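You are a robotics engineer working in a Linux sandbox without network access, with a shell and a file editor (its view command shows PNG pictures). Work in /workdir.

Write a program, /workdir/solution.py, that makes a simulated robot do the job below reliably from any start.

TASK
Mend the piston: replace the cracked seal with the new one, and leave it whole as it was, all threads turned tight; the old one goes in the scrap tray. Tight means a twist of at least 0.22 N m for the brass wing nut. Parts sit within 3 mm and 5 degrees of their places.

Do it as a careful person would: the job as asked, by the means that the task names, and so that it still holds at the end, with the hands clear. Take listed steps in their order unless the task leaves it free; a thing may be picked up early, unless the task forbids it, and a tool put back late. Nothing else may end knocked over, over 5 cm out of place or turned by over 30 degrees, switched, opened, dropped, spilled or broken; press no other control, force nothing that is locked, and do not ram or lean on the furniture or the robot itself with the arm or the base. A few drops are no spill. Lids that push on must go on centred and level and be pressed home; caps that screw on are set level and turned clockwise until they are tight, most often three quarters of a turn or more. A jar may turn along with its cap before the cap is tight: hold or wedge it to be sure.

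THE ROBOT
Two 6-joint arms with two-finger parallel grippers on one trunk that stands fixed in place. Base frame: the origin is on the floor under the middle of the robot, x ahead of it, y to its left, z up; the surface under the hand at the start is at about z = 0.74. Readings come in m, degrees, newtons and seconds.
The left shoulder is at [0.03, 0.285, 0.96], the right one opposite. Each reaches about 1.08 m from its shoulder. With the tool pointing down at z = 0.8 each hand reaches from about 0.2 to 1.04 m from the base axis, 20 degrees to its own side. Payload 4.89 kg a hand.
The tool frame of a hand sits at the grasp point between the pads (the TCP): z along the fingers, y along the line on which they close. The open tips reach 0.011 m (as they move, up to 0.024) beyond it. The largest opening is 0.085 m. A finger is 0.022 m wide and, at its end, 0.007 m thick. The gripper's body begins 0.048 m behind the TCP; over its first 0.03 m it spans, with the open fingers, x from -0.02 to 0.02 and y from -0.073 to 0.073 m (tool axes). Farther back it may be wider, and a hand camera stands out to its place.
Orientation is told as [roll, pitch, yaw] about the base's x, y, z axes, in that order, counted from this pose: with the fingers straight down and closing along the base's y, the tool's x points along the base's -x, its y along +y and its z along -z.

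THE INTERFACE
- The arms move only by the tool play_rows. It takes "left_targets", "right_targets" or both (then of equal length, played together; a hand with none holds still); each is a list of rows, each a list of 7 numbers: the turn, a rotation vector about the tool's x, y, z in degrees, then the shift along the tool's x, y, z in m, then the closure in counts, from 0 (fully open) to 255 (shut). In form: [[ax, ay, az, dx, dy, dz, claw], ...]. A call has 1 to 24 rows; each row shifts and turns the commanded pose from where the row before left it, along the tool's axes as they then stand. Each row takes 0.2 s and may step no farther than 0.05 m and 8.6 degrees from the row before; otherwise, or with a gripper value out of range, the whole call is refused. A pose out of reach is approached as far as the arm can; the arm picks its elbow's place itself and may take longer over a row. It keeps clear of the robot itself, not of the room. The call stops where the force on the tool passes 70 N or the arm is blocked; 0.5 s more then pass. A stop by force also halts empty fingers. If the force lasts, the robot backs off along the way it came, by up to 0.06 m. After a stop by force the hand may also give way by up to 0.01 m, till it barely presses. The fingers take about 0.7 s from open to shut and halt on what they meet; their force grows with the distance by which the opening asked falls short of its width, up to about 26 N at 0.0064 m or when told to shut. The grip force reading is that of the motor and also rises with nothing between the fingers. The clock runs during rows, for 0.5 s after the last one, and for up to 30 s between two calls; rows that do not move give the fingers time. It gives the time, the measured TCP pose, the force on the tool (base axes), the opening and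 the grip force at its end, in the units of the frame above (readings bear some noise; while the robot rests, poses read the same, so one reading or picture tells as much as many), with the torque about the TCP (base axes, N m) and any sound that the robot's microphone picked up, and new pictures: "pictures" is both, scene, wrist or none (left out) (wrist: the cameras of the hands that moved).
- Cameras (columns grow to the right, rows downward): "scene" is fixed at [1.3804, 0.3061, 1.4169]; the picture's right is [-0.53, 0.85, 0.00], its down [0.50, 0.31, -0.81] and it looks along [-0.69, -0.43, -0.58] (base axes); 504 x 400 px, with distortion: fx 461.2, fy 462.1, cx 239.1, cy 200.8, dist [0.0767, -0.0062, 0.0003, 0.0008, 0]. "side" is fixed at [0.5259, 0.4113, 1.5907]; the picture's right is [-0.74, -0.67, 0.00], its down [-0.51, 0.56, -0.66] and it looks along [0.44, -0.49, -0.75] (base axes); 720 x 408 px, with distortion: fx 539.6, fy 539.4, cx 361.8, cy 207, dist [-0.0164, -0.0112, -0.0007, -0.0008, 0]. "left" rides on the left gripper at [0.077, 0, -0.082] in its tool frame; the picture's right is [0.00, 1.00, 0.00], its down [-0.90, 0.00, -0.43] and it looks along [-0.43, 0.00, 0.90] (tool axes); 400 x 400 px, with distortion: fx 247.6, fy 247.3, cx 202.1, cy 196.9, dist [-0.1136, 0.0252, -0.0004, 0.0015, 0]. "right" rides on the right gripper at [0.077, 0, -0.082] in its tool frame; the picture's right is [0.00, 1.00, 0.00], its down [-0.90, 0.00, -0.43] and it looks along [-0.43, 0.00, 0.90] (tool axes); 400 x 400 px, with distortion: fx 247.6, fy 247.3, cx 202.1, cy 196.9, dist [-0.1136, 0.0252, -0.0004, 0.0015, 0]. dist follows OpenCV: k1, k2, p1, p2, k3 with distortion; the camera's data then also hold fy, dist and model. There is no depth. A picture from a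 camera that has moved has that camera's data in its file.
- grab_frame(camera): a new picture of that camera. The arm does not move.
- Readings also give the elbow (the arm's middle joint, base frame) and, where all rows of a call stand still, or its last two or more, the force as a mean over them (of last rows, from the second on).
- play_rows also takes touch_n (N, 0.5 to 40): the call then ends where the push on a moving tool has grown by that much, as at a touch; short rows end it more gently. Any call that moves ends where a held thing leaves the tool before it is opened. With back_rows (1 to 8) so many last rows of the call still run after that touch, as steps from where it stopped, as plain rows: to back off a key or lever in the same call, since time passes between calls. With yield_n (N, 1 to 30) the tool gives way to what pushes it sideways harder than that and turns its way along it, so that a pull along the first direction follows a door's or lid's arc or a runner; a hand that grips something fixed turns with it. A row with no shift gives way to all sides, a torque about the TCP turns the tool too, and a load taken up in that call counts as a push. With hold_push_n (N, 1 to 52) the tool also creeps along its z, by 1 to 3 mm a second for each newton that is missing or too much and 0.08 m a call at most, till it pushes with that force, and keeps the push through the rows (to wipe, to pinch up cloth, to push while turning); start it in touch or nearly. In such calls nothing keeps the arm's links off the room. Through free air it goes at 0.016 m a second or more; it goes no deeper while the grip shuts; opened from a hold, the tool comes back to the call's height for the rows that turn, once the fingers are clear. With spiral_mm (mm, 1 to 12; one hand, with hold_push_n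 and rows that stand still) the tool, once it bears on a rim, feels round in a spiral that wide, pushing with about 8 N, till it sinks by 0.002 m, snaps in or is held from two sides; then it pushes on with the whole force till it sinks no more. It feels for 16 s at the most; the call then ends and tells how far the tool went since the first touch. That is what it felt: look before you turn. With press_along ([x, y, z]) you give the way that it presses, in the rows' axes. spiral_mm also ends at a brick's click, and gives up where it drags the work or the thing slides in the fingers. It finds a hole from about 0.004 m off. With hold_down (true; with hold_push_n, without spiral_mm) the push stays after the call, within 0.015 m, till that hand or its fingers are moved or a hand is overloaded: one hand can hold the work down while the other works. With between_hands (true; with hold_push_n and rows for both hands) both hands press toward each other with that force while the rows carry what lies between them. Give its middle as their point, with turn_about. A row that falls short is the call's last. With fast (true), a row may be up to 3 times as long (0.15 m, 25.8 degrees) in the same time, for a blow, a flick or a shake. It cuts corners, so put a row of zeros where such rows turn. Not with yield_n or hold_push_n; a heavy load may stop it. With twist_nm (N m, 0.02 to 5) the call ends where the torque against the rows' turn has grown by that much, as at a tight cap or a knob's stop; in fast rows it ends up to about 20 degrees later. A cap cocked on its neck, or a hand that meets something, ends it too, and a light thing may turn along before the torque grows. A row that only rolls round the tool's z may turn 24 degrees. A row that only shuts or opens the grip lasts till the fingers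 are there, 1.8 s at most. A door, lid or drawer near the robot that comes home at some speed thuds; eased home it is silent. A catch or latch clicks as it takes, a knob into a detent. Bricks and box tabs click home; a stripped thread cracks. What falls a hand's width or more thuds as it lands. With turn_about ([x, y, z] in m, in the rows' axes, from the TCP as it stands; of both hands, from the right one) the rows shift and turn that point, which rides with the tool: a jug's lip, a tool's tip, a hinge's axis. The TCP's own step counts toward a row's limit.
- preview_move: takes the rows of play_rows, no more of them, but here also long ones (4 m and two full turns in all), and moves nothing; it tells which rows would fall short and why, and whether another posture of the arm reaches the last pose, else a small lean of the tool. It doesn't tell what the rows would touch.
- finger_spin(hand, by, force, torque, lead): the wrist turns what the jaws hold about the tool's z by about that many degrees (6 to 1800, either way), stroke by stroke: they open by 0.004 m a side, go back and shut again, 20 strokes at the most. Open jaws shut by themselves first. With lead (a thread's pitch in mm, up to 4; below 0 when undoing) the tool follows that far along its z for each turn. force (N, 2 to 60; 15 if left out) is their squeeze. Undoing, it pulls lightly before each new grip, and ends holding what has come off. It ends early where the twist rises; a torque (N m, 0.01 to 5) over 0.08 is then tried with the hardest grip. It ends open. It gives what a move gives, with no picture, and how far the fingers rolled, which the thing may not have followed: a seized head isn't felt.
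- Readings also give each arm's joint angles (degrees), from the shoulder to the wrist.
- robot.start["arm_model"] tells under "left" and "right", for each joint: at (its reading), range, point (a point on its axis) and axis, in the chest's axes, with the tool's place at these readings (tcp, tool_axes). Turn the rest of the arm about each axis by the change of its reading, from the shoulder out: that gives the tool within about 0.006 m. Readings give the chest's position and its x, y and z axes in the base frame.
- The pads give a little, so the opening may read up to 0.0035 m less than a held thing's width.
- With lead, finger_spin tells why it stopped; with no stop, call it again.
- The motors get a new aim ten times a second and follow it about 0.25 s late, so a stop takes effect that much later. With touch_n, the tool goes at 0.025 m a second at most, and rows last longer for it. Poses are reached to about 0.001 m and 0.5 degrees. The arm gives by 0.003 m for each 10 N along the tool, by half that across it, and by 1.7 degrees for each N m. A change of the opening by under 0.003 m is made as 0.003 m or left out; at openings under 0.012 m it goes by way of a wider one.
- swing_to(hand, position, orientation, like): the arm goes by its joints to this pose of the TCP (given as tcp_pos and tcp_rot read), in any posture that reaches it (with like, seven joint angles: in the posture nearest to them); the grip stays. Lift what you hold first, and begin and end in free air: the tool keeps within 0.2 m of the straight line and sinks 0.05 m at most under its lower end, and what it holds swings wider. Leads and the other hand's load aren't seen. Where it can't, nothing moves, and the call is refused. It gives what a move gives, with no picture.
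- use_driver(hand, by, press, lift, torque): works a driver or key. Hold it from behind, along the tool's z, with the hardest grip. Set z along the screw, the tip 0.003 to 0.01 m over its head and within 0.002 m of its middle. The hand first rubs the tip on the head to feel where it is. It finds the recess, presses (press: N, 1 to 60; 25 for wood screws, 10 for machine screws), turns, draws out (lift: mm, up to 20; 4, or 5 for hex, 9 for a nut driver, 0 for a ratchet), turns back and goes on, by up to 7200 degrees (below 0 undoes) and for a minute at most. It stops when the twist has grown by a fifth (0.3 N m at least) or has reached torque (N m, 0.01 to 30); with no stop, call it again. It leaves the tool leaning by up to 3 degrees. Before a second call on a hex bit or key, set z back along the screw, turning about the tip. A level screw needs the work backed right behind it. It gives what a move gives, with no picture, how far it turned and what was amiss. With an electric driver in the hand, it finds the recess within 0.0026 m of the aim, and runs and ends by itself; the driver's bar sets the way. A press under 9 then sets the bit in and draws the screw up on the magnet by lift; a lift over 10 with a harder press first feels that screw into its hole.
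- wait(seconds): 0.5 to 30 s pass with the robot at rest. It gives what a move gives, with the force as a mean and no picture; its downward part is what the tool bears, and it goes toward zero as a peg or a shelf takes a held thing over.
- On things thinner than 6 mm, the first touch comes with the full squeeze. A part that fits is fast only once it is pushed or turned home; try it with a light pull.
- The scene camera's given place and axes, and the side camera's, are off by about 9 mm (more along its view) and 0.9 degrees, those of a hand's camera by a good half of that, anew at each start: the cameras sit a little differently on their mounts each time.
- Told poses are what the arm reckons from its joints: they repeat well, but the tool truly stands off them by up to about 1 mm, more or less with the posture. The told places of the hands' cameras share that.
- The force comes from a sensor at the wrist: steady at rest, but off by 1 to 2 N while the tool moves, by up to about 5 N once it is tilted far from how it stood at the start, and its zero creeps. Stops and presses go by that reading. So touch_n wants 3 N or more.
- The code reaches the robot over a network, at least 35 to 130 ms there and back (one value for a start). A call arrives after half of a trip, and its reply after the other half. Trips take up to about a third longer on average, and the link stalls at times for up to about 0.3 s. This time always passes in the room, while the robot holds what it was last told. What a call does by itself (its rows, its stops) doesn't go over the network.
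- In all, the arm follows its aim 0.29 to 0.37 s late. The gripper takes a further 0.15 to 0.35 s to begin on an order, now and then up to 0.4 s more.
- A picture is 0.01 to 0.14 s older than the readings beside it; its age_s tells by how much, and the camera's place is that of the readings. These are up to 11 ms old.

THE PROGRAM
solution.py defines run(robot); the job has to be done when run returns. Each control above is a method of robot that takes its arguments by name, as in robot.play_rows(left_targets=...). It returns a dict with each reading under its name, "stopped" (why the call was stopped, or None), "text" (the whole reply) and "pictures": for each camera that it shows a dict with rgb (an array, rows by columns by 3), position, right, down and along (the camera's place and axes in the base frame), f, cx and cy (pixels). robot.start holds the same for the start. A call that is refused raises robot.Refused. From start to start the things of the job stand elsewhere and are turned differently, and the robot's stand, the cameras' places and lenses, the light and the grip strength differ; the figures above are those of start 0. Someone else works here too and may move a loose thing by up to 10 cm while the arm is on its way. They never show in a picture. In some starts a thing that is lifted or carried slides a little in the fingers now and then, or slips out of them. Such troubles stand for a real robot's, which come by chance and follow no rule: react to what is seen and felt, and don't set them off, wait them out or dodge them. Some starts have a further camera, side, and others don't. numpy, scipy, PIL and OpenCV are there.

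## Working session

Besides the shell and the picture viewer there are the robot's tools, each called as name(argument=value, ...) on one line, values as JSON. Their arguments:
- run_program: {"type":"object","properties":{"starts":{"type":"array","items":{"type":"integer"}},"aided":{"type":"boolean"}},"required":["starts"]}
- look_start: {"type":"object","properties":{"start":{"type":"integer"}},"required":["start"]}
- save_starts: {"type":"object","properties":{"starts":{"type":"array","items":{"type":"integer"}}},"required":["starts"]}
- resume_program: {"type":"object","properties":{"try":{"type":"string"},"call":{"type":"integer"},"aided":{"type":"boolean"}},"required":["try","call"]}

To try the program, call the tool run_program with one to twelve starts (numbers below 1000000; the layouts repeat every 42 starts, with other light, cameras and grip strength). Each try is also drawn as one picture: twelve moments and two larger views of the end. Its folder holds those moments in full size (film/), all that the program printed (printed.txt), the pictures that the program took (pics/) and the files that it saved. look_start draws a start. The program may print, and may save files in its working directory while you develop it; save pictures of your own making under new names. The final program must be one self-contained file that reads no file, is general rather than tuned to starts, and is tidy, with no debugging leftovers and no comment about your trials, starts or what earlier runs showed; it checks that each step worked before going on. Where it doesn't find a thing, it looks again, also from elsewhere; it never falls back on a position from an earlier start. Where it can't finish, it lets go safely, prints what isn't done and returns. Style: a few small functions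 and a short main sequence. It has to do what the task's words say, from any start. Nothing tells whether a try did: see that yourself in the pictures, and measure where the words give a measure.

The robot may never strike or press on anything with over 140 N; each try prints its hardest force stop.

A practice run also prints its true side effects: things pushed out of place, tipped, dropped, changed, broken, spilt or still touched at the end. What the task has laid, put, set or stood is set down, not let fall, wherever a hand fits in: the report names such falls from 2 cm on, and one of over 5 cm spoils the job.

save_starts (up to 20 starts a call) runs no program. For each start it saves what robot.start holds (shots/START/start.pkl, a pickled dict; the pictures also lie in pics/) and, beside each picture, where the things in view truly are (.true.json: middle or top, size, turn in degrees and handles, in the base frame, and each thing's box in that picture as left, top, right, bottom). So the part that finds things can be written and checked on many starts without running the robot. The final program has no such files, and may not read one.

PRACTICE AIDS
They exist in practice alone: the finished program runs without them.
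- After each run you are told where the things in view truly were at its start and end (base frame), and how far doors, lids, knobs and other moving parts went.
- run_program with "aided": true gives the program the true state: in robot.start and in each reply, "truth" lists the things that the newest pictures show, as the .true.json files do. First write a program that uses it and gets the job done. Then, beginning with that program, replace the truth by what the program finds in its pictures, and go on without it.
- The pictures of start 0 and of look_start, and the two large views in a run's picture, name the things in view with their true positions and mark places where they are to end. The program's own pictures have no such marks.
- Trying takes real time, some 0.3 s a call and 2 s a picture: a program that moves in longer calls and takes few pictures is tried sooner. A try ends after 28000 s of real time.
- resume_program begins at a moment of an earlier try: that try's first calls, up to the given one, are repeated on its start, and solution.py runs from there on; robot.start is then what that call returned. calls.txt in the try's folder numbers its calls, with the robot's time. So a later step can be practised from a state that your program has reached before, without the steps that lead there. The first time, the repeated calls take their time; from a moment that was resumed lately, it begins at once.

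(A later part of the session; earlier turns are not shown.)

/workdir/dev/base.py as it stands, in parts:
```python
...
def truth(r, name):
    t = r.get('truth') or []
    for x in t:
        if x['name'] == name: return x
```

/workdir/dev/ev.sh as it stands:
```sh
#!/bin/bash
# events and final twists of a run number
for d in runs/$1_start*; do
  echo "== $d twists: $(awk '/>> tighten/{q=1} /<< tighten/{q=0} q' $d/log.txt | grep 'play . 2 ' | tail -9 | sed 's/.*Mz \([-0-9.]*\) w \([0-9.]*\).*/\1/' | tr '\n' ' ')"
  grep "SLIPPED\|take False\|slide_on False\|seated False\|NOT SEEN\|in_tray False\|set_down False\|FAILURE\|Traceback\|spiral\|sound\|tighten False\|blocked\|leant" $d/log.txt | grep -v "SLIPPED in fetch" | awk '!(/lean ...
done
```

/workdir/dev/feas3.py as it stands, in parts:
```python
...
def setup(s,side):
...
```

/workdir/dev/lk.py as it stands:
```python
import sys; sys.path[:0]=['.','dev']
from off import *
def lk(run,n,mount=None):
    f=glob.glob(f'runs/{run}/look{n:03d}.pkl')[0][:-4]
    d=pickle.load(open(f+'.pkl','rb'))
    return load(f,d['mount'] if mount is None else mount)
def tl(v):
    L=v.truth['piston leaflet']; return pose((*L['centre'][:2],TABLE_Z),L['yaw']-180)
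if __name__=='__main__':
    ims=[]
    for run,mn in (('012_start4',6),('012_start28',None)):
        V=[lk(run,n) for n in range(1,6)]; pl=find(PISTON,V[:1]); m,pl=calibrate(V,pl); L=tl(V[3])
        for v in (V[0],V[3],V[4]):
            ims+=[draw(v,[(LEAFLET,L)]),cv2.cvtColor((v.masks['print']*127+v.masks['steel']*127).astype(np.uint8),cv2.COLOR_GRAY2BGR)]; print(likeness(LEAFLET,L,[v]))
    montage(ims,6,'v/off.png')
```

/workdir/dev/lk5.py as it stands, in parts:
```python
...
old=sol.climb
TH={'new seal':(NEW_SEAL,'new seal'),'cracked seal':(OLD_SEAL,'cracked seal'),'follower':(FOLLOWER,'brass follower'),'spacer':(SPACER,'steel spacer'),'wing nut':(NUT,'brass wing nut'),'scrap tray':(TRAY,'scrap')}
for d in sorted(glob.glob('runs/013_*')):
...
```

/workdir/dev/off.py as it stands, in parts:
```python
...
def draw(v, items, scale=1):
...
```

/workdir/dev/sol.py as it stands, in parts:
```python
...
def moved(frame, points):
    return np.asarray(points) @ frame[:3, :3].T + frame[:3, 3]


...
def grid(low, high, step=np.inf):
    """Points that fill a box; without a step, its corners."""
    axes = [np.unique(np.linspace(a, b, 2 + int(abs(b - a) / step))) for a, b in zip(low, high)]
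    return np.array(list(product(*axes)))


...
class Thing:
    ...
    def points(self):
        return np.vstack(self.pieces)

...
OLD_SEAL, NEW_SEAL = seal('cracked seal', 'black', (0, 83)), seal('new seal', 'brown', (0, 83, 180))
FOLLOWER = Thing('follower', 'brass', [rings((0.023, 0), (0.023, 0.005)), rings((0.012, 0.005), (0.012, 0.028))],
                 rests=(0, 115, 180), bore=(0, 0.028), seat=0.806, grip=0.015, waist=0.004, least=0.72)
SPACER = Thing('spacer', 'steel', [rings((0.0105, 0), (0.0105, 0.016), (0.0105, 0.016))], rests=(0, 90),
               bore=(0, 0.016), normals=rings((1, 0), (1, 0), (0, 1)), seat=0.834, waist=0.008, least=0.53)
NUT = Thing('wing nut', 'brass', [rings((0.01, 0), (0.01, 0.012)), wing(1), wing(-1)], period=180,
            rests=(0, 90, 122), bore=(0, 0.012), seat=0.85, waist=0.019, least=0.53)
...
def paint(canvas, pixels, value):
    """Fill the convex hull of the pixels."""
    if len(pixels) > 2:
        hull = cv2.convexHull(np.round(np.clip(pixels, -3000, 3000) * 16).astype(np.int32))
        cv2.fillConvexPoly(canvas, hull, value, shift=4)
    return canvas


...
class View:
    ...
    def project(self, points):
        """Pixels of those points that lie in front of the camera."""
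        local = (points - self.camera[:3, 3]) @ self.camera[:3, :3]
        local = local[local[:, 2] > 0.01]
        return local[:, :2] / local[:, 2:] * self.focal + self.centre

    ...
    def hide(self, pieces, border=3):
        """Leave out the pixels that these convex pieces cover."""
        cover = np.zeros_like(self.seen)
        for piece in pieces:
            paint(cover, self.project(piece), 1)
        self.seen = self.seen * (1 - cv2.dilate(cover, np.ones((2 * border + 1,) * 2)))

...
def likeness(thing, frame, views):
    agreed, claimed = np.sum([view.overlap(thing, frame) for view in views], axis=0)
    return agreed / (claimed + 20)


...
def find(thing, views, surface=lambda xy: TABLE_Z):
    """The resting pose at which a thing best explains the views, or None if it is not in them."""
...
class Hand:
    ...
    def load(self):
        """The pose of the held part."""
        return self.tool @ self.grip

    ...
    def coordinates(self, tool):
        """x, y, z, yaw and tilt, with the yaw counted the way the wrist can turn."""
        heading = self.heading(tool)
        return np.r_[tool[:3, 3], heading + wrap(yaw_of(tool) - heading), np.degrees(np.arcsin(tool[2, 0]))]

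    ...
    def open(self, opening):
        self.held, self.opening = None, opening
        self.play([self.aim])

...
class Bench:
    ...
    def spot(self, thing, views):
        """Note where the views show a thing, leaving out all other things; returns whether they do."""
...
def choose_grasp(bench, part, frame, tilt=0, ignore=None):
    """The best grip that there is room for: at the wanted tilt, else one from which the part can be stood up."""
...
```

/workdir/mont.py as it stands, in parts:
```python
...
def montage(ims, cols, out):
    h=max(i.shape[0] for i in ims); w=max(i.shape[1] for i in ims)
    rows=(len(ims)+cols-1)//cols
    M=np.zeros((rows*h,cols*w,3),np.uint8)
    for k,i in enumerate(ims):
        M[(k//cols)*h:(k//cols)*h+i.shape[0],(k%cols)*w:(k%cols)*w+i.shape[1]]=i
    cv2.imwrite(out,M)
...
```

```bash
cd /workdir; dev/ev.sh 020 190; grep -h "SPOT leaflet" runs/020_*/log.txt | cut -c1-130
```

```text
== runs/020_start101 twists: 0.10 0.12 0.14 0.16 0.19 0.25 0.31 0.37 0.44 
 306.4 c157      play r 3 {'hold_push_n': 5, 'spiral_mm': 5} [830.6 -110.1 831.2] [0.2 0.3] e [-0.5 0.6 -58.2] F [-0.2 0.0 0.9] Mz 0.00 w 53.2 q4 54 the right tool went since the first touch
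 330.9 c170          << take False
 380.2 c195      play r 3 {'hold_push_n': 5, 'spiral_mm': 5} [830.4 -110.1 859.6] [0.2 -0.1] e [-0.6 0.6 -27.4] F [-0.1 0.2 1.3] Mz 0.00 w 20.8 q4 53 the right tool went since the first touc
== runs/020_start112 twists: 0.10 0.11 0.12 0.16 0.21 0.23 0.31 0.37 0.42 
== runs/020_start116 twists: 0.11 0.14 0.18 0.21 0.27 0.29 0.36 0.45 0.00 
 429.4 c210        SLIPPED in pick_up
== runs/020_start117 twists: 
 321.1 c167      SLIPPED in slide_on
 323.1 c169    NOT SEEN follower ([0.768, -0.181, 0.757], 118)
 328.9 c171    NOT SEEN follower ([0.768, -0.181, 0.757], 118)
 331.4 c173    NOT SEEN follower ([0.768, -0.181, 0.757], 118)
 338.9 c176    NOT SEEN follower ([0.768, -0.181, 0.757], 118)
 343.2 c178    NOT SEEN follower ([0.768, -0.181, 0.757], 118)
 346.6 c180    NOT SEEN follower ([0.768, -0.181, 0.757], 118)
 353.3 c183      << seated False
 355.3 c185      NOT SEEN follower ([0.768, -0.181, 0.757], 118)
 361.1 c187      NOT SEEN follower ([0.768, -0.181, 0.757], 118)
 363.4 c189      NOT SEEN follower ([0.768, -0.181, 0.757], 118)
 371.1 c192      NOT SEEN follower ([0.768, -0.181, 0.757], 118)
 375.5 c194      NOT SEEN follower ([0.768, -0.181, 0.757], 118)
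 378.9 c196      NOT SEEN follower ([0.768, -0.181, 0.757], 118)
 378.9 c196      FAILURE in fetch the follower is not to be seen
 378.9 c196    FAILURE in refit the follower is not to be seen
== runs/020_start22 twists: 0.07 0.11 0.12 0.18 0.20 0.24 0.28 0.35 0.42 
 208.0 c115      SLIPPED in set_down
 210.6 c117    NOT SEEN wing nut ([0.68, -0.14, 0.752], 0)
 215.0 c119    NOT SEEN wing nut ([0.68, -0.14, 0.752], 0)
 248.6 c136    NOT SEEN follower ([0.83, -0.11, 0.82], 0)
 252.8 c138    NOT SEEN follower ([0.83, -0.11, 0.82], 0)
 255.1 c140    NOT SEEN follower ([0.83, -0.11, 0.82], 0)
 262.3 c143    NOT SEEN follower ([0.83, -0.11, 0.82], 0)
 266.3 c145    NOT SEEN follower ([0.83, -0.11, 0.82], 0)
 269.7 c147    NOT SEEN follower ([0.83, -0.11, 0.82], 0)
 352.8 c178      play r 3 {'hold_push_n': 5, 'spiral_mm': 5} [829.7 -108.8 830.4] [1.3 -0.2] e [-0.4 1.1 -58.1] F [-0.4 -5.2 5.5] Mz 0.01 w 53.5 q4 54 the right tool went since the first tou
 376.4 c191        SLIPPED in pick_up
 426.8 c215      play r 3 {'hold_push_n': 5, 'spiral_mm': 5} [829.5 -110.5 859.3] [-0.1 -0.4] e [-1.1 -0.7 -26.4] F [1.3 0.9 -0.2] Mz 0.00 w 20.8 q4 53 the right tool went since the first to
== runs/020_start63 twists: 0.16 0.17 0.22 0.25 0.29 0.33 0.40 0.47 0.01 
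 242.8 c123    NOT SEEN follower ([0.78, 0.04, 0.82], 0)
 247.1 c125    NOT SEEN follower ([0.78, 0.04, 0.82], 0)
 249.7 c127    NOT SEEN follower ([0.78, 0.04, 0.82], 0)
 256.8 c130    NOT SEEN follower ([0.78, 0.04, 0.82], 0)
 260.8 c132    NOT SEEN follower ([0.78, 0.04, 0.82], 0)
 264.4 c134    NOT SEEN follower ([0.78, 0.04, 0.82], 0)
 352.7 c174          << take False
 379.2 c186      play l 3 {'hold_push_n': 5, 'spiral_mm': 5} [781.9 39.4 845.3] [0.1 0.3] e [2.1 -0.4 -19.5] F [-0.1 0.8 1.4] Mz 0.02 w 23.5 q4 57 the left tool went since the first touch: [
== runs/020_start66 twists: 0.02 0.19 0.18 0.25 0.00 -0.01 0.06 0.43 -0.01 
 223.6 c122      SLIPPED in set_down
 319.4 c170        SLIPPED in pick_up
== runs/020_start67 twists: 0.13 0.20 0.20 0.25 0.28 0.33 0.40 0.43 0.01 
 264.0 c143        SLIPPED in pick_up
 306.6 c165        SLIPPED in pick_up
 321.0 c174        SLIPPED in pick_up
== runs/020_start87 twists: 0.07 0.12 0.02 0.02 0.02 0.11 0.29 0.37 0.43 
 356.9 c171      play r 3 {'hold_push_n': 5, 'spiral_mm': 5} [829.3 -60.7 830.7] [0.2 -0.3] e [-0.1 0.5 -58.5] F [-0.1 0.0 0.9] Mz 0.03 w 53.6 q4 48 the right tool went since the first touch
== runs/020_start89 twists: 0.15 0.19 0.23 0.00 0.01 0.10 0.41 0.51 0.01 
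 184.0 c106      SLIPPED in set_down
 340.1 c185        SLIPPED in pick_up
 345.4 c187    NOT SEEN wing nut ([0.71, 0.067, 0.752], 0)
== runs/020_start94 twists: 0.08 0.12 0.14 0.18 0.25 0.26 0.30 0.35 0.43 
 280.3 c156        SLIPPED in pick_up
 318.0 c167      play l 3 {'hold_push_n': 5, 'spiral_mm': 5} [781.8 39.5 844.6] [-0.1 -0.4] e [1.6 -0.7 -20.1] F [-3.4 6.7 5.2] Mz -0.02 w 24.1 q4 58 the left tool went since the first touch
== runs/020_start96 twists: 0.11 0.13 0.00 -0.01 0.02 0.14 0.34 0.40 0.48 
 278.0 c144          << take False
 314.9 c156      play l 3 {'hold_push_n': 5, 'spiral_mm': 5} [778.5 -110.2 830.9] [-0.2 -0.5] e [-1.6 0.9 -58.1] F [-0.3 -1.2 1.2] Mz -0.02 w 54.0 q4 30 the left tool went since the first to
 376.6 c184      play l 3 {'hold_push_n': 5, 'spiral_mm': 5} [779.2 -110.3 859.0] [-0.2 -0.5] e [-1.5 0.8 -26.7] F [0.9 -0.9 1.1] Mz -0.01 w 20.9 q4 27 the left tool went since the first tou
  10.0 c5    SPOT leaflet 0.96 [954.9 -358.0 872.5] tilt 0 yaw -12 None
  32.5 c14    SPOT leaflet 0.96 [953.1 -360.7 872.5] tilt 0 yaw -13 ('err [0.1 -1.7 -0.5]', 0, 167.0)
  10.0 c5    SPOT leaflet 0.96 [873.1 -244.6 872.5] tilt 0 yaw -7 ('err [3.1 2.4 -0.5]', 0, 172.0)
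  29.4 c14    SPOT leaflet 0.98 [868.7 -246.9 872.5] tilt 0 yaw -7 ('err [-1.3 0.1 -0.5]', 0, 172.0)
  10.4 c5    SPOT leaflet 0.92 [770.5 -359.7 872.5] tilt 0 yaw 1 ('err [0.5 -2.7 -0.5]', 0, -180.0)
  29.4 c14    SPOT leaflet 0.93 [771.6 -357.7 872.5] tilt 0 yaw 1 ('err [1.6 -0.7 -0.5]', 0, -180.0)
  10.1 c5    SPOT leaflet 0.94 [788.9 -354.6 872.5] tilt 0 yaw 17 ('err [-1.1 2.4 -0.5]', 0, -163.0)
  29.0 c14    SPOT leaflet 0.94 [789.3 -356.1 872.5] tilt 0 yaw 17 ('err [-0.7 0.9 -0.5]', 0, -163.0)
   9.5 c5    SPOT leaflet 0.96 [879.4 -407.3 872.5] tilt 0 yaw -13 None
  31.9 c14    SPOT leaflet 0.99 [877.0 -413.1 872.5] tilt 0 yaw -12 ('err [-0.0 -1.1 -0.5]', 0, 168.0)
  11.5 c5    SPOT leaflet 0.98 [861.9 -226.0 872.5] tilt 0 yaw 2 ('err [-1.1 -1.0 -0.5]', 0, -178.0)
  31.7 c14    SPOT leaflet 0.99 [861.6 -224.7 872.5] tilt 0 yaw 2 ('err [-1.4 0.3 -0.5]', 0, -178.0)
  11.1 c5    SPOT leaflet 0.99 [801.7 -246.0 872.5] tilt 0 yaw -6 ('err [-0.3 0.0 -0.5]', 0, 175.0)
  29.9 c14    SPOT leaflet 0.99 [801.1 -246.8 872.5] tilt 0 yaw -5 ('err [-0.9 -0.8 -0.5]', 0, 175.0)
  10.1 c5    SPOT leaflet 0.94 [750.3 -261.2 872.5] tilt 0 yaw 5 ('err [1.3 -3.2 -0.5]', 0, -174.0)
  28.9 c14    SPOT leaflet 0.95 [750.5 -257.5 872.5] tilt 0 yaw 6 ('err [1.5 0.5 -0.5]', 0, -174.0)
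  10.3 c5    SPOT leaflet 0.98 [874.5 -348.5 872.5] tilt 0 yaw -19 ('err [-3.5 0.5 -0.5]', 0, 160.0)
  29.3 c14    SPOT leaflet 0.99 [878.0 -349.1 872.5] tilt 0 yaw -20 ('err [0.0 -0.1 -0.5]', 0, 160.0)
  10.1 c5    SPOT leaflet 0.95 [668.9 -190.5 872.5] tilt 0 yaw 6 ('err [-1.1 0.5 -0.5]', 0, -173.0)
  29.3 c14    SPOT leaflet 0.95 [672.5 -190.8 872.5] tilt 0 yaw 7 ('err [2.5 0.2 -0.5]', 0, -173.0)
   9.9 c5    SPOT leaflet 0.96 [839.6 -133.3 872.5] tilt 0 yaw -3 ('err [4.6 -6.3 -0.5]', 0, 177.0)
  28.7 c14    SPOT leaflet 0.98 [836.0 -126.6 872.5] tilt 0 yaw -2 ('err [1.0 0.4 -0.5]', 0, 177.0)
   9.8 c5    SPOT leaflet 0.91 [812.6 -381.7 872.5] tilt 0 yaw 17 ('err [-0.4 -9.7 -0.5]', 0, -163.0)
  29.9 c14    SPOT leaflet 0.92 [813.9 -373.5 872.5] tilt 0 yaw 17 ('err [0.9 -1.5 -0.5]', 0, -163.0)
```

```bash
cd /workdir && grep -v "play" runs/020_start117/log.txt | cut -c1-170 | tail -70
```

```text
 214.7 c120      << take True
 215.9 c121    >> set_down
 225.4 c125      << set_down True
 225.4 c125  >> remove follower
 225.4 c125    >> take follower
 232.6 c128      << take True
 234.2 c129    >> set_down
 243.5 c133      << set_down True
 243.5 c133  >> scrap cracked seal
 246.5 c135    look 11
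 246.5 c135    SPOT scrap tray 0.98 [1009.8 -39.4 754.0] tilt 0 yaw 0 ('err [-0.2 0.6 10.0]', None, 180.0)
 246.5 c135    >> take cracked seal
 258.6 c138      << take True
 260.4 c139    >> set_down
 270.2 c143      << set_down True
 270.2 c143    >> in_tray cracked seal
 278.8 c146      look 12
 278.8 c146      SPOT cracked seal 0.89 [1009.3 -39.3 753.0] tilt 0 yaw 0 ('err [0.3 -0.3 0.0]', 0, 90.0)
 278.8 c146      SPOT scrap tray 0.97 [1009.9 -39.6 754.0] tilt 0 yaw 180 ('err [-0.1 0.4 10.0]', None, 180.0)
 278.8 c146      << in_tray True
 278.8 c146  >> refit new seal
 278.8 c146    >> fetch new seal
 278.8 c146      >> pick_up new seal
 282.3 c148        look 13
 282.3 c148        SPOT new seal 0.96 [718.6 21.3 749.0] tilt 0 yaw 0 ('err [0.6 0.3 0.0]', 0, 165.0)
 282.3 c148        >> take new seal
 289.3 c151          << take True
 291.5 c152    >> slide_on
 300.3 c156      << slide_on True
 300.3 c156    >> seated new seal
 307.5 c159      << seated True
 307.5 c159  >> refit follower
 307.5 c159    >> fetch follower
 307.5 c159      >> pick_up follower
 310.3 c161        look 14
 310.3 c161        SPOT follower 0.90 [651.8 -179.7 754.0] tilt 0 yaw 0 ('err [1.8 0.3 0.0]', 0, 180.0)
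 310.3 c161        >> take follower
 315.9 c164          << take True
 318.0 c165    >> slide_on
 321.1 c167      SLIPPED in slide_on
 323.1 c169    look 15
 323.1 c169    NOT SEEN follower ([0.768, -0.181, 0.757], 118)
 328.9 c171    look 16
 328.9 c171    NOT SEEN follower ([0.768, -0.181, 0.757], 118)
 331.4 c173    look 17
 331.4 c173    NOT SEEN follower ([0.768, -0.181, 0.757], 118)
 338.9 c176    look 18
 338.9 c176    NOT SEEN follower ([0.768, -0.181, 0.757], 118)
 343.2 c178    look 19
 343.2 c178    NOT SEEN follower ([0.768, -0.181, 0.757], 118)
 346.6 c180    look 20
 346.6 c180    NOT SEEN follower ([0.768, -0.181, 0.757], 118)
 346.6 c180    >> seated follower
 353.3 c183      << seated False
 353.3 c183    >> fetch follower
 355.3 c185      look 21
 355.3 c185      NOT SEEN follower ([0.768, -0.181, 0.757], 118)
 361.1 c187      look 22
 361.1 c187      NOT SEEN follower ([0.768, -0.181, 0.757], 118)
 363.4 c189      look 23
 363.4 c189      NOT SEEN follower ([0.768, -0.181, 0.757], 118)
 371.1 c192      look 24
 371.1 c192      NOT SEEN follower ([0.768, -0.181, 0.757], 118)
 375.5 c194      look 25
 375.5 c194      NOT SEEN follower ([0.768, -0.181, 0.757], 118)
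 378.9 c196      look 26
 378.9 c196      NOT SEEN follower ([0.768, -0.181, 0.757], 118)
 378.9 c196      FAILURE in fetch the follower is not to be seen
 378.9 c196    FAILURE in refit the follower is not to be seen
 378.9 c196  >> clear_away
```

```bash
cd /workdir && grep "play" runs/020_start117/log.txt | awk '$1>305 && $1<325' | cut -c1-330; grep "SPOT wing\|set_down" -A0 runs/020_start117/log.txt | head; cat > dev/lk13.py <<'E'
from lk import *
ims=[]
for n in range(14,21):
    v=lk('020_start117',n); ims.append(draw(v,[],1))
    print(n,[(k,t['centre'],t.get('tilt'),t.get('yaw')) for k,t in v.truth.items() if 'brass' in k])
montage(ims,4,'v/off.png')
E
python3 dev/lk13.py
```

```text
 306.0 c158      play r 17 {'touch_n': 8} [830.4 -59.6 842.1] [0.0 0.0] e [-0.2 0.2 6.2] F [-0.6 -0.2 1.2] Mz 0.00 w 44.7 q4 47 stopped in row 17 (right hand): the force on the tool changed by as much as was asked; the commanded pose now lies on the row's line, as far along as the tool got
 307.5 c159      play r 4  [830.1 -59.8 914.6] [0.0 0.0] e [-0.5 0.0 -0.4] F [0.1 -0.3 -0.3] Mz 0.00 w 44.7 q4 41 
 310.3 c160        play r 10  [651.0 -180.3 852.9] [-0.0 0.0] e [0.2 -0.3 -0.6] F [-0.2 -0.6 0.0] Mz 0.01 w 84.8 q4 97 
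 311.6 c162          play r 2  [651.8 -179.5 827.9] [-0.0 0.0] e [0.0 0.2 -0.9] F [-0.3 -0.2 0.0] Mz 0.02 w 50.8 q4 98 
 314.5 c163          play r 11 {'touch_n': 4} [652.1 -179.6 778.3] [-0.0 0.0] e [0.4 0.1 -0.5] F [-0.2 -0.3 -0.1] Mz 0.02 w 50.8 q4 100 
 315.9 c164          play r 1  [652.1 -179.6 778.3] [0.0 0.0] e [0.4 0.1 -0.5] F [0.0 -0.5 0.3] Mz 0.02 w 23.9 q4 100 
 318.0 c165        play r 7  [651.7 -179.7 914.5] [0.0 0.0] e [-0.0 0.0 -0.5] F [-0.1 -0.6 -1.9] Mz -0.02 w 23.9 q4 94 
 321.1 c167      play r 2  [830.2 -59.5 912.4] [0.0 0.1] e [0.0 0.2 0.1] F [-0.4 -0.8 0.3] Mz 0.02 w 0.0 q4 41 
 321.1 c167      play r 9  [830.2 -59.5 912.4] [0.0 0.1] e [-0.8 0.3 5.1] F [-0.4 -0.8 0.3] Mz 0.02 w 0.0 q4 41 
 323.1 c168    play r 6  [750.8 -59.4 1029.4] [-0.0 -0.1] e [0.2 0.4 -0.6] F [-0.2 -0.2 0.1] Mz 0.01 w 85.3 q4 51 
 196.6 c113    >> set_down
--
 207.9 c117      << set_down True
--
 215.9 c121    >> set_down
--
 225.4 c125      << set_down True
--
 234.2 c129    >> set_down
--
14 [('brass follower', [0.65, -0.18, 0.754], 0, 180.0), ('brass wing nut', [0.77, -0.18, 0.752], 0, -179.0)]
15 [('brass follower', [0.768, -0.181, 0.757], 118, -178.0), ('brass wing nut', [0.745, -0.18, 0.752], 0, -71.0)]
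16 [('brass follower', [0.768, -0.181, 0.757], 118, -178.0), ('brass wing nut', [0.745, -0.18, 0.752], 0, -71.0)]
17 [('brass follower', [0.768, -0.181, 0.757], 118, -178.0), ('brass wing nut', [0.745, -0.18, 0.752], 0, -71.0)]
18 [('brass follower', [0.768, -0.181, 0.757], 118, -178.0), ('brass wing nut', [0.745, -0.18, 0.752], 0, -71.0)]
19 [('brass follower', [0.768, -0.181, 0.757], 118, -178.0), ('brass wing nut', [0.745, -0.18, 0.752], 0, -71.0)]
20 [('brass follower', [0.768, -0.181, 0.757], 118, -178.0), ('brass wing nut', [0.745, -0.18, 0.752], 0, -71.0)]
```

View /workdir/v/off.png

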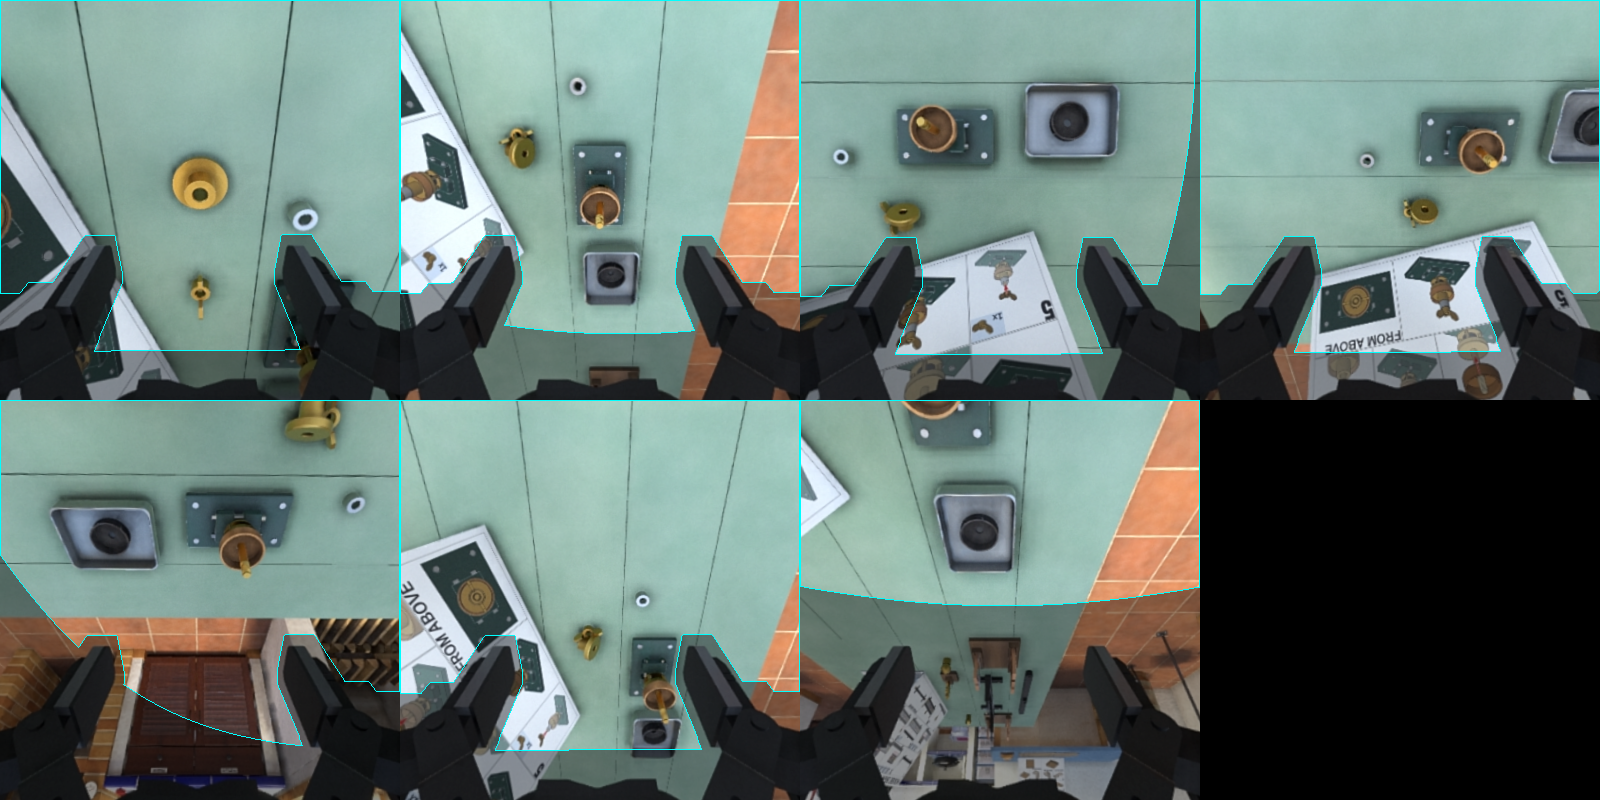

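```bash
cd /workdir && cat > dev/lk14.py <<'E'
from lk import *
from feas3 import setup
from dataclasses import replace
import sol
ims=[]
for n in range(15,20):
    v=lk('020_start117',n); b,c,L=setup(33,'right'); b.places.pop(NEW_SEAL)
    def rep(t): 
        fr=b.places.get(t)
        if fr is None: return t.name+' none'
        w=copy(v)
        for o,f in b.places.items():
            if o is not t and o in (NUT,FOLLOWER): w.hide([moved(f,p) for p in o.pieces])
        return '%s %.2f %s tilt %.0f yaw %.0f'%(t.name,likeness(t,fr,[w]),np.round(moved(fr,(0,0,t.points[:,2].max()/2))*1000),np.degrees(np.arccos(np.clip(fr[2,2],-1,1))),np.degrees(np.arctan2(fr[1,0],fr[0,0])))
    FOLLOWER.least=NUT.least=0.1
    for t in (FOLLOWER,NUT,FOLLOWER,NUT):
        b.spot(t,[v]); print(n,rep(t))
    g=choose_grasp(b,FOLLOWER,b.places[FOLLOWER]); print('   grasp',g and (np.round(b.hand.coordinates(g.tool),3),g.width,g.opening))
    im=draw(v,[(t,b.places[t]) for t in (FOLLOWER,NUT)],4); p=(v.project(np.array([[0.76,-0.18,0.755]]))[0]*4).astype(int); p=np.clip(p,200,1400); ims.append(im[p[1]-200:p[1]+200,p[0]-200:p[0]+200])
montage(ims,5,'v/off.png')
E
python3 dev/lk14.py
```

```text
15 follower 0.73 [ 767. -181.  757.] tilt 115 yaw -3
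15 wing nut 0.58 [ 747. -179.  752.] tilt 0 yaw 110
15 follower 0.77 [ 774. -176.  757.] tilt 115 yaw 80
15 wing nut 0.64 [ 748. -179.  752.] tilt 0 yaw 111
   grasp (array([ 0.771, -0.172,  0.773, 19.942, 30.   ]), np.float64(0.04454508211095991), np.float64(0.05354508211095991))
16 follower 0.79 [ 766. -181.  757.] tilt 115 yaw -15
16 wing nut none
16 follower 0.79 [ 766. -181.  757.] tilt 115 yaw -15
16 wing nut none
   grasp (array([ 0.769, -0.173,  0.775, 74.628,  0.   ]), np.float64(0.04600000000000008), np.float64(0.07200000000000008))Traceback (most recent call last):
  File "/workdir/dev/lk14.py", line 19, in <module>
    im=draw(v,[(t,b.places[t]) for t in (FOLLOWER,NUT)],4); p=(v.project(np.array([[0.76,-0.18,0.755]]))[0]*4).astype(int); p=np.clip(p,200,1400); ims.append(im[p[1]-200:p[1]+200,p[0]-200:p[0]+200])
                  ~~~~~~~~^^^
KeyError: Thing(name='wing nut', colour='brass', pieces=[array([[ 1.00000000e-02,  0.00000000e+00,  0.00000000e+00],
       [ 9.84807753e-03,  1.73648178e-03,  0.00000000e+00],
       [ 9.39692621e-03,  3.42020143e-03,  0.00000000e+00],
       [ 8.66025404e-03,  5.00000000e-03,  0.00000000e+00],
       [ 7.66044443e-03,  6.42787610e-03,  0.00000000e+00],
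       [ 6.42787610e-03,  7.66044443e-03,  0.00000000e+00],
       [ 5.00000000e-03,  8.66025404e-03,  0.00000000e+00],
       [ 3.42020143e-03,  9.39692621e-03,  0.00000000e+00],
       [ 1.73648178e-03,  9.84807753e-03,  0.00000000e+00],
       [ 6.12323400e-19,  1.00000000e-02,  0.00000000e+00],
       [-1.73648178e-03,  9.84807753e-03,  0.00000000e+00],
       [-3.42020143e-03,  9.39692621e-03,  0.00000000e+00],
       [-5.00000000e-03,  8.66025404e-03,  0.00000000e+00],
       [-6.42787610e-03,  7.66044443e-03,  0.00000000e+00],
       [-7.66044443e-03,  6.42787610e-03,  0.00000000e+00],
       [-8.66025404e-03,  5.00000000e-03,  0.00000000e+00],
       [-9.39692621e-03,  3.42020143e-03,  0.00000000e+00],
       [-9.84807753e-03,  1.73648178e-03,  0.00000000e+00],
       [-1.00000000e-02,  1.22464680e-18,  0.00000000e+00],
       [-9.84807753e-03, -1.73648178e-03,  0.00000000e+00],
       [-9.39692621e-03, -3.42020143e-03,  0.00000000e+00],
       [-8.66025404e-03, -5.00000000e-03,  0.00000000e+00],
       [-7.66044443e-03, -6.42787610e-03,  0.00000000e+00],
       [-6.42787610e-03, -7.66044443e-03,  0.00000000e+00],
       [-5.00000000e-03, -8.66025404e-03,  0.00000000e+00],
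       [-3.42020143e-03, -9.39692621e-03,  0.00000000e+00],
       [-1.73648178e-03, -9.84807753e-03,  0.00000000e+00],
       [-1.83697020e-18, -1.00000000e-02,  0.00000000e+00],
       [ 1.73648178e-03, -9.84807753e-03,  0.00000000e+00],
       [ 3.42020143e-03, -9.39692621e-03,  0.00000000e+00],
       [ 5.00000000e-03, -8.66025404e-03,  0.00000000e+00],
       [ 6.42787610e-03, -7.66044443e-03,  0.00000000e+00],
       [ 7.66044443e-03, -6.42787610e-03,  0.00000000e+00],
       [ 8.66025404e-03, -5.00000000e-03,  0.00000000e+00],
       [ 9.39692621e-03, -3.42020143e-03,  0.00000000e+00],
       [ 9.84807753e-03, -1.73648178e-03,  0.00000000e+00],
       [ 1.00000000e-02,  0.00000000e+00,  1.20000000e-02],
       [ 9.84807753e-03,  1.73648178e-03,  1.20000000e-02],
       [ 9.39692621e-03,  3.42020143e-03,  1.20000000e-02],
       [ 8.66025404e-03,  5.00000000e-03,  1.20000000e-02],
       [ 7.66044443e-03,  6.42787610e-03,  1.20000000e-02],
       [ 6.42787610e-03,  7.66044443e-03,  1.20000000e-02],
       [ 5.00000000e-03,  8.66025404e-03,  1.20000000e-02],
       [ 3.42020143e-03,  9.39692621e-03,  1.20000000e-02],
       [ 1.73648178e-03,  9.84807753e-03,  1.20000000e-02],
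       [ 6.12323400e-19,  1.00000000e-02,  1.20000000e-02],
       [-1.73648178e-03,  9.84807753e-03,  1.20000000e-02],
       [-3.42020143e-03,  9.39692621e-03,  1.20000000e-02],
       [-5.00000000e-03,  8.66025404e-03,  1.20000000e-02],
       [-6.42787610e-03,  7.66044443e-03,  1.20000000e-02],
       [-7.66044443e-03,  6.42787610e-03,  1.20000000e-02],
       [-8.66025404e-03,  5.00000000e-03,  1.20000000e-02],
       [-9.39692621e-03,  3.42020143e-03,  1.20000000e-02],
       [-9.84807753e-03,  1.73648178e-03,  1.20000000e-02],
       [-1.00000000e-02,  1.22464680e-18,  1.20000000e-02],
       [-9.84807753e-03, -1.73648178e-03,  1.20000000e-02],
       [-9.39692621e-03, -3.42020143e-03,  1.20000000e-02],
       [-8.66025404e-03, -5.00000000e-03,  1.20000000e-02],
       [-7.66044443e-03, -6.42787610e-03,  1.20000000e-02],
       [-6.42787610e-03, -7.66044443e-03,  1.20000000e-02],
       [-5.00000000e-03, -8.66025404e-03,  1.20000000e-02],
       [-3.42020143e-03, -9.39692621e-03,  1.20000000e-02],
       [-1.73648178e-03, -9.84807753e-03,  1.20000000e-02],
       [-1.83697020e-18, -1.00000000e-02,  1.20000000e-02],
       [ 1.73648178e-03, -9.84807753e-03,  1.20000000e-02],
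       [ 3.42020143e-03, -9.39692621e-03,  1.20000000e-02],
       [ 5.00000000e-03, -8.66025404e-03,  1.20000000e-02],
       [ 6.42787610e-03, -7.66044443e-03,  1.20000000e-02],
       [ 7.66044443e-03, -6.42787610e-03,  1.20000000e-02],
       [ 8.66025404e-03, -5.00000000e-03,  1.20000000e-02],
       [ 9.39692621e-03, -3.42020143e-03,  1.20000000e-02],
       [ 9.84807753e-03, -1.73648178e-03,  1.20000000e-02]]), array([[ 0.0096, -0.002 ,  0.0028],
       [ 0.0096,  0.002 ,  0.0028],
       [ 0.0219, -0.002 ,  0.0085],
       [ 0.0219,  0.002 ,  0.0085],
       [ 0.026 , -0.002 ,  0.0165],
       [ 0.026 ,  0.002 ,  0.0165],
       [ 0.026 , -0.002 ,  0.0216],
       [ 0.026 ,  0.002 ,  0.0216],
       [ 0.021 , -0.002 ,  0.0245],
       [ 0.021 ,  0.002 ,  0.0245],
       [ 0.0126, -0.002 ,  0.019 ],
       [ 0.0126,  0.002 ,  0.019 ],
       [ 0.01  , -0.002 ,  0.0138],
       [ 0.01  ,  0.002 ,  0.0138]]), array([[-0.0096, -0.002 ,  0.0028],
       [-0.0096,  0.002 ,  0.0028],
       [-0.0219, -0.002 ,  0.0085],
       [-0.0219,  0.002 ,  0.0085],
       [-0.026 , -0.002 ,  0.0165],
       [-0.026 ,  0.002 ,  0.0165],
       [-0.026 , -0.002 ,  0.0216],
       [-0.026 ,  0.002 ,  0.0216],
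       [-0.021 , -0.002 ,  0.0245],
       [-0.021 ,  0.002 ,  0.0245],
       [-0.0126, -0.002 ,  0.019 ],
       [-0.0126,  0.002 ,  0.019 ],
       [-0.01  , -0.002 ,  0.0138],
       [-0.01  ,  0.002 ,  0.0138]])], period=180, rests=(0, 90, 122), bore=(0, 0.012), normals=None, seat=0.85, grip=0.002, waist=0.019, least=0.1)
```

View /workdir/v/off.png

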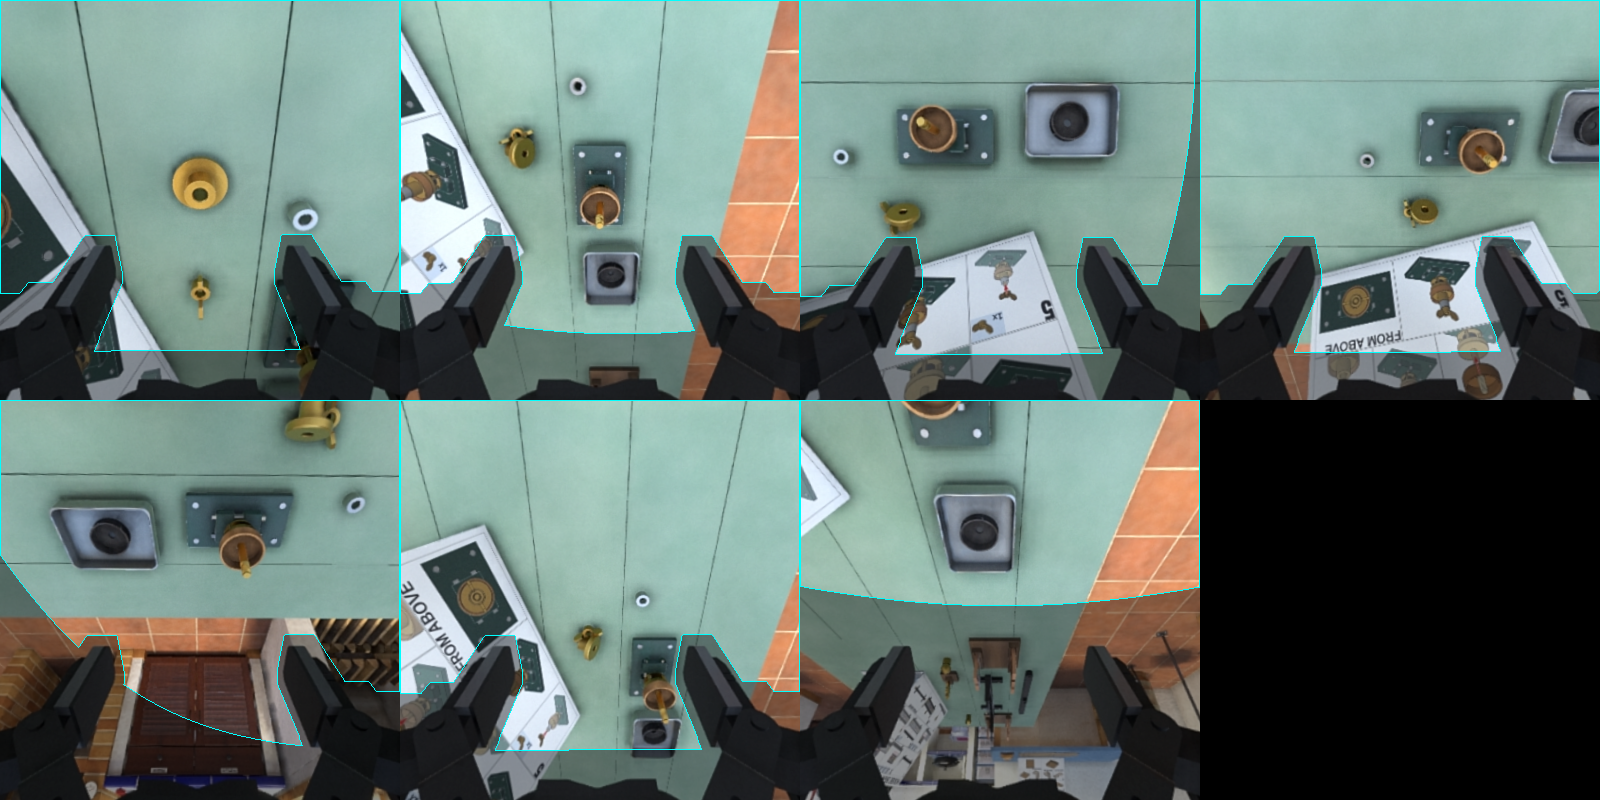

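```bash
cd /workdir && cat > dev/lk15.py <<'E'
from lk import *
from collections import defaultdict
N={'new seal':NEW_SEAL,'cracked seal':OLD_SEAL,'brass follower':FOLLOWER,'steel spacer':SPACER,'brass wing nut':NUT}
for t in N.values(): t.least=0.01
res=defaultdict(list)
F=sorted(glob.glob('runs/01[46]_*/look*.pkl')+glob.glob('runs/020_*/look*.pkl'))
F=[f for f in F if int(f[-7:-4])>6]
t0=time.time()
for f in F[int(sys.argv[1])::2]:
    if time.time()-t0>520: print('cut at',f); break
    d=pickle.load(open(f,'rb')); v=load(f[:-4],d['mount'])
    for name,Y in N.items():
        t=v.truth.get(name)
        if not t or t['centre'][2]>0.78: continue
        if any(o is not t and 'centre' in o and np.linalg.norm(np.subtract(o['centre'],t['centre']))<0.06 for k,o in v.truth.items() if k in N): continue
        w=copy(v); keep=paint(np.zeros_like(v.seen),v.project(np.array(t['centre'])+grid((-0.035,-0.035,-0.012),(0.035,0.035,0.02))),1)
        if (keep*v.seen).sum()<200: continue
        w.masks={k:m*keep for k,m in v.masks.items()}
        for X in N.values():
            if X is Y or (X is NUT and Y is FOLLOWER) or (X is SPACER and Y is OLD_SEAL): continue
            fr=find(X,[w])
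            if fr is not None: res[X.name,Y.name].append((round(likeness(X,fr,[w]),2),f[5:-4],round(float(np.degrees(np.arccos(np.clip(fr[2,2],-1,1)))))))
for k,l in res.items(): print(k,len(l),sorted(l,reverse=True)[:6])
E
(timeout 570 python3 dev/lk15.py 0 > /tmp/a0.txt 2>&1 &  timeout 570 python3 dev/lk15.py 1 > /tmp/a1.txt 2>&1; wait); cat /tmp/a0.txt /tmp/a1.txt | sort | cut -c1-330
```

```text
('cracked seal', 'new seal') 2 [(np.float64(0.07), '020_start89/look009', 83), (np.float64(0.03), '020_start63/look015', 83)]
('cracked seal', 'new seal') 7 [(np.float64(0.06), '020_start89/look008', 83), (np.float64(0.03), '014_start8/look008', 83), (np.float64(0.03), '014_start40/look008', 83), (np.float64(0.03), '014_start33/look007', 83), (np.float64(0.03), '014_start18/look012', 83), (np.float64(0.02), '020_start89/look010', 83)]
('cracked seal', 'spacer') 2 [(np.float64(0.11), '020_start116/look011', 83), (np.float64(0.03), '020_start101/look013', 83)]
('cracked seal', 'spacer') 3 [(np.float64(0.03), '020_start116/look012', 83), (np.float64(0.02), '020_start66/look012', 83), (np.float64(0.02), '016_start61/look008', 83)]
('follower', 'cracked seal') 3 [(np.float64(0.55), '014_start0/look012', 115), (np.float64(0.54), '016_start52/look010', 0), (np.float64(0.46), '016_start61/look008', 115)]
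('follower', 'cracked seal') 3 [(np.float64(0.73), '020_start94/look013', 0), (np.float64(0.55), '016_start63/look016', 115), (np.float64(0.47), '020_start63/look015', 115)]
('follower', 'new seal') 3 [(np.float64(0.36), '016_start61/look008', 115), (np.float64(0.08), '020_start116/look012', 115), (np.float64(0.01), '014_start40/look010', 115)]
('follower', 'spacer') 2 [(np.float64(0.67), '014_start7/look009', 115), (np.float64(0.01), '014_start9/look013', 115)]
('follower', 'spacer') 3 [(np.float64(0.69), '014_start7/look008', 115), (np.float64(0.36), '014_start9/look014', 115), (np.float64(0.05), '014_start9/look010', 115)]
('follower', 'wing nut') 79 [(np.float64(0.73), '014_start22/look014', 180), (np.float64(0.71), '016_start66/look008', 115), (np.float64(0.7), '020_start66/look011', 115), (np.float64(0.69), '016_start69/look009', 115), (np.float64(0.68), '016_start52/look007', 115), (np.float64(0.67), '020_start87/look016', 115)]
('follower', 'wing nut') 86 [(np.float64(0.84), '016_start67/look012', 180), (np.float64(0.83), '020_start89/look012', 115), (np.float64(0.77), '020_start66/look010', 180), (np.float64(0.72), '020_start112/look016', 180), (np.float64(0.71), '020_start89/look010', 115), (np.float64(0.71), '016_start71/look007', 115)]
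('new seal', 'cracked seal') 2 [(np.float64(0.74), '014_start28/look019', 83), (np.float64(0.64), '020_start94/look013', 83)]
('new seal', 'cracked seal') 4 [(np.float64(0.75), '014_start40/look012', 180), (np.float64(0.7), '016_start52/look010', 83), (np.float64(0.44), '016_start61/look008', 83), (np.float64(0.27), '014_start0/look012', 83)]
('new seal', 'follower') 1 [(np.float64(0.04), '016_start58/look008', 83)]
('new seal', 'follower') 2 [(np.float64(0.06), '016_start61/look008', 83), (np.float64(0.02), '014_start8/look008', 83)]
('new seal', 'spacer') 1 [(np.float64(0.2), '020_start87/look014', 83)]
('new seal', 'wing nut') 1 [(np.float64(0.14), '014_start40/look010', 83)]
('spacer', 'follower') 1 [(np.float64(0.49), '020_start116/look012', 90)]
('spacer', 'follower') 3 [(np.float64(0.22), '016_start61/look011', 90), (np.float64(0.21), '020_start116/look013', 90), (np.float64(0.2), '020_start116/look011', 90)]
('spacer', 'new seal') 1 [(np.float64(0.35), '020_start87/look010', 90)]
('spacer', 'new seal') 3 [(np.float64(0.39), '020_start116/look012', 90), (np.float64(0.3), '020_start87/look007', 90), (np.float64(0.18), '020_start87/look013', 90)]
('wing nut', 'cracked seal') 3 [(np.float64(0.61), '014_start0/look012', 0), (np.float64(0.57), '016_start52/look010', 122), (np.float64(0.5), '016_start61/look008', 90)]
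('wing nut', 'cracked seal') 3 [(np.float64(0.61), '020_start94/look013', 0), (np.float64(0.6), '016_start63/look016', 90), (np.float64(0.5), '020_start63/look015', 90)]
('wing nut', 'new seal') 3 [(np.float64(0.52), '016_start61/look008', 122), (np.float64(0.16), '020_start116/look012', 0), (np.float64(0.03), '014_start40/look010', 0)]
('wing nut', 'spacer') 2 [(np.float64(0.68), '014_start7/look009', 0), (np.float64(0.03), '014_start9/look013', 0)]
('wing nut', 'spacer') 3 [(np.float64(0.66), '014_start7/look008', 0), (np.float64(0.36), '014_start9/look014', 0), (np.float64(0.11), '014_start9/look010', 0)]
```

```bash
cd /workdir && cat > dev/lk16.py <<'E'
from lk import *
FOLLOWER.least=0.01
F=sorted(glob.glob('runs/01[346]_*/look*.pkl')+glob.glob('runs/020_*/look*.pkl'))
F=[f for f in F if int(f[-7:-4])>6]; res=[]
for f in F[int(sys.argv[1])::2]:
    d=pickle.load(open(f,'rb')); T={t['name']:t for t in d['truth'] or []}
    t=T.get('brass wing nut'); o=T.get('brass follower')
    if not t or t['centre'][2]>0.78 or (o and np.linalg.norm(np.subtract(o['centre'],t['centre']))<0.09): continue
    v=load(f[:-4],d['mount'])
    px=v.project(np.array(t['centre'])+grid((-0.03,-0.03,-0.012),(0.03,0.03,0.02)))
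    keep=paint(np.zeros_like(v.seen),px,1)
    if px.min()<0 or px.max()>400 or (keep*v.seen).sum()<0.97*keep.sum(): continue
    v.masks={k:m*keep for k,m in v.masks.items()}
    fr=find(FOLLOWER,[v])
    if fr is not None: res.append((round(float(likeness(FOLLOWER,fr,[v])),2),f[5:-4],t.get('tilt'),round(float(np.linalg.norm(v.camera[:3,3]-t['centre'])),2)))
print(len(res),sorted(res,reverse=True)[:8])
E
(timeout 570 python3 dev/lk16.py 0 > /tmp/a0.txt 2>&1 &  timeout 570 python3 dev/lk16.py 1 > /tmp/a1.txt 2>&1; wait); cat /tmp/a0.txt /tmp/a1.txt | sort | cut -c1-430; grep -v "play" runs/020_start22/log.txt | awk '$1>195 && $1<300' | cut -c1-170
```

```text
61 [(0.54, '020_start89/look013', 90, 0.19), (0.53, '020_start89/look011', 90, 0.27), (0.52, '013_start28/look019', 121, 0.36), (0.5, '016_start65/look009', 0, 0.21), (0.5, '014_start9/look014', 0, 0.2), (0.5, '013_start28/look021', 90, 0.18), (0.49, '014_start40/look017', 121, 0.18), (0.48, '014_start40/look015', 121, 0.18)]
68 [(0.59, '013_start28/look022', 90, 0.19), (0.55, '013_start28/look010', 121, 0.36), (0.5, '014_start40/look014', 121, 0.39), (0.49, '014_start40/look018', 121, 0.18), (0.48, '020_start116/look020', 121, 0.18), (0.48, '016_start56/look009', 0, 0.27), (0.48, '014_start40/look016', 121, 0.4), (0.47, '014_start9/look013', 0, 0.25)]
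 199.4 c111      >> threaded
 200.7 c112        << threaded False
 201.8 c113    >> set_down
 208.0 c115      SLIPPED in set_down
 210.6 c117    look 11
 210.6 c117    NOT SEEN wing nut ([0.68, -0.14, 0.752], 0)
 215.0 c119    look 12
 215.0 c119    NOT SEEN wing nut ([0.68, -0.14, 0.752], 0)
 217.6 c121    look 13
 217.6 c121    SPOT wing nut 0.57 [679.0 -140.6 752.2] tilt 0 yaw 10 ('err [-1.0 -0.6 0.2]', 0, -172.0)
 217.6 c121  >> remove spacer
 217.6 c121    >> take spacer
 226.9 c124      << take True
 228.2 c125    >> set_down
 237.4 c129      << set_down True
 237.4 c129  >> remove follower
 237.4 c129    >> take follower
 244.4 c132      << take True
 248.6 c136    look 14
 248.6 c136    NOT SEEN follower ([0.83, -0.11, 0.82], 0)
 252.8 c138    look 15
 252.8 c138    NOT SEEN follower ([0.83, -0.11, 0.82], 0)
 255.1 c140    look 16
 255.1 c140    NOT SEEN follower ([0.83, -0.11, 0.82], 0)
 262.3 c143    look 17
 262.3 c143    NOT SEEN follower ([0.83, -0.11, 0.82], 0)
 266.3 c145    look 18
 266.3 c145    NOT SEEN follower ([0.83, -0.11, 0.82], 0)
 269.7 c147    look 19
 269.7 c147    NOT SEEN follower ([0.83, -0.11, 0.82], 0)
 269.7 c147    >> take follower
 276.6 c150      << take True
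 278.1 c151    >> set_down
 286.9 c155      << set_down True
 286.9 c155  >> scrap cracked seal
 289.3 c157    look 20
 289.3 c157    SPOT scrap tray 0.97 [1009.1 -89.8 754.0] tilt 0 yaw -0 ('err [-0.9 0.2 10.0]', None, 180.0)
 289.3 c157    >> take cracked seal
 297.3 c160      << take True
 298.9 c161    >> set_down
```

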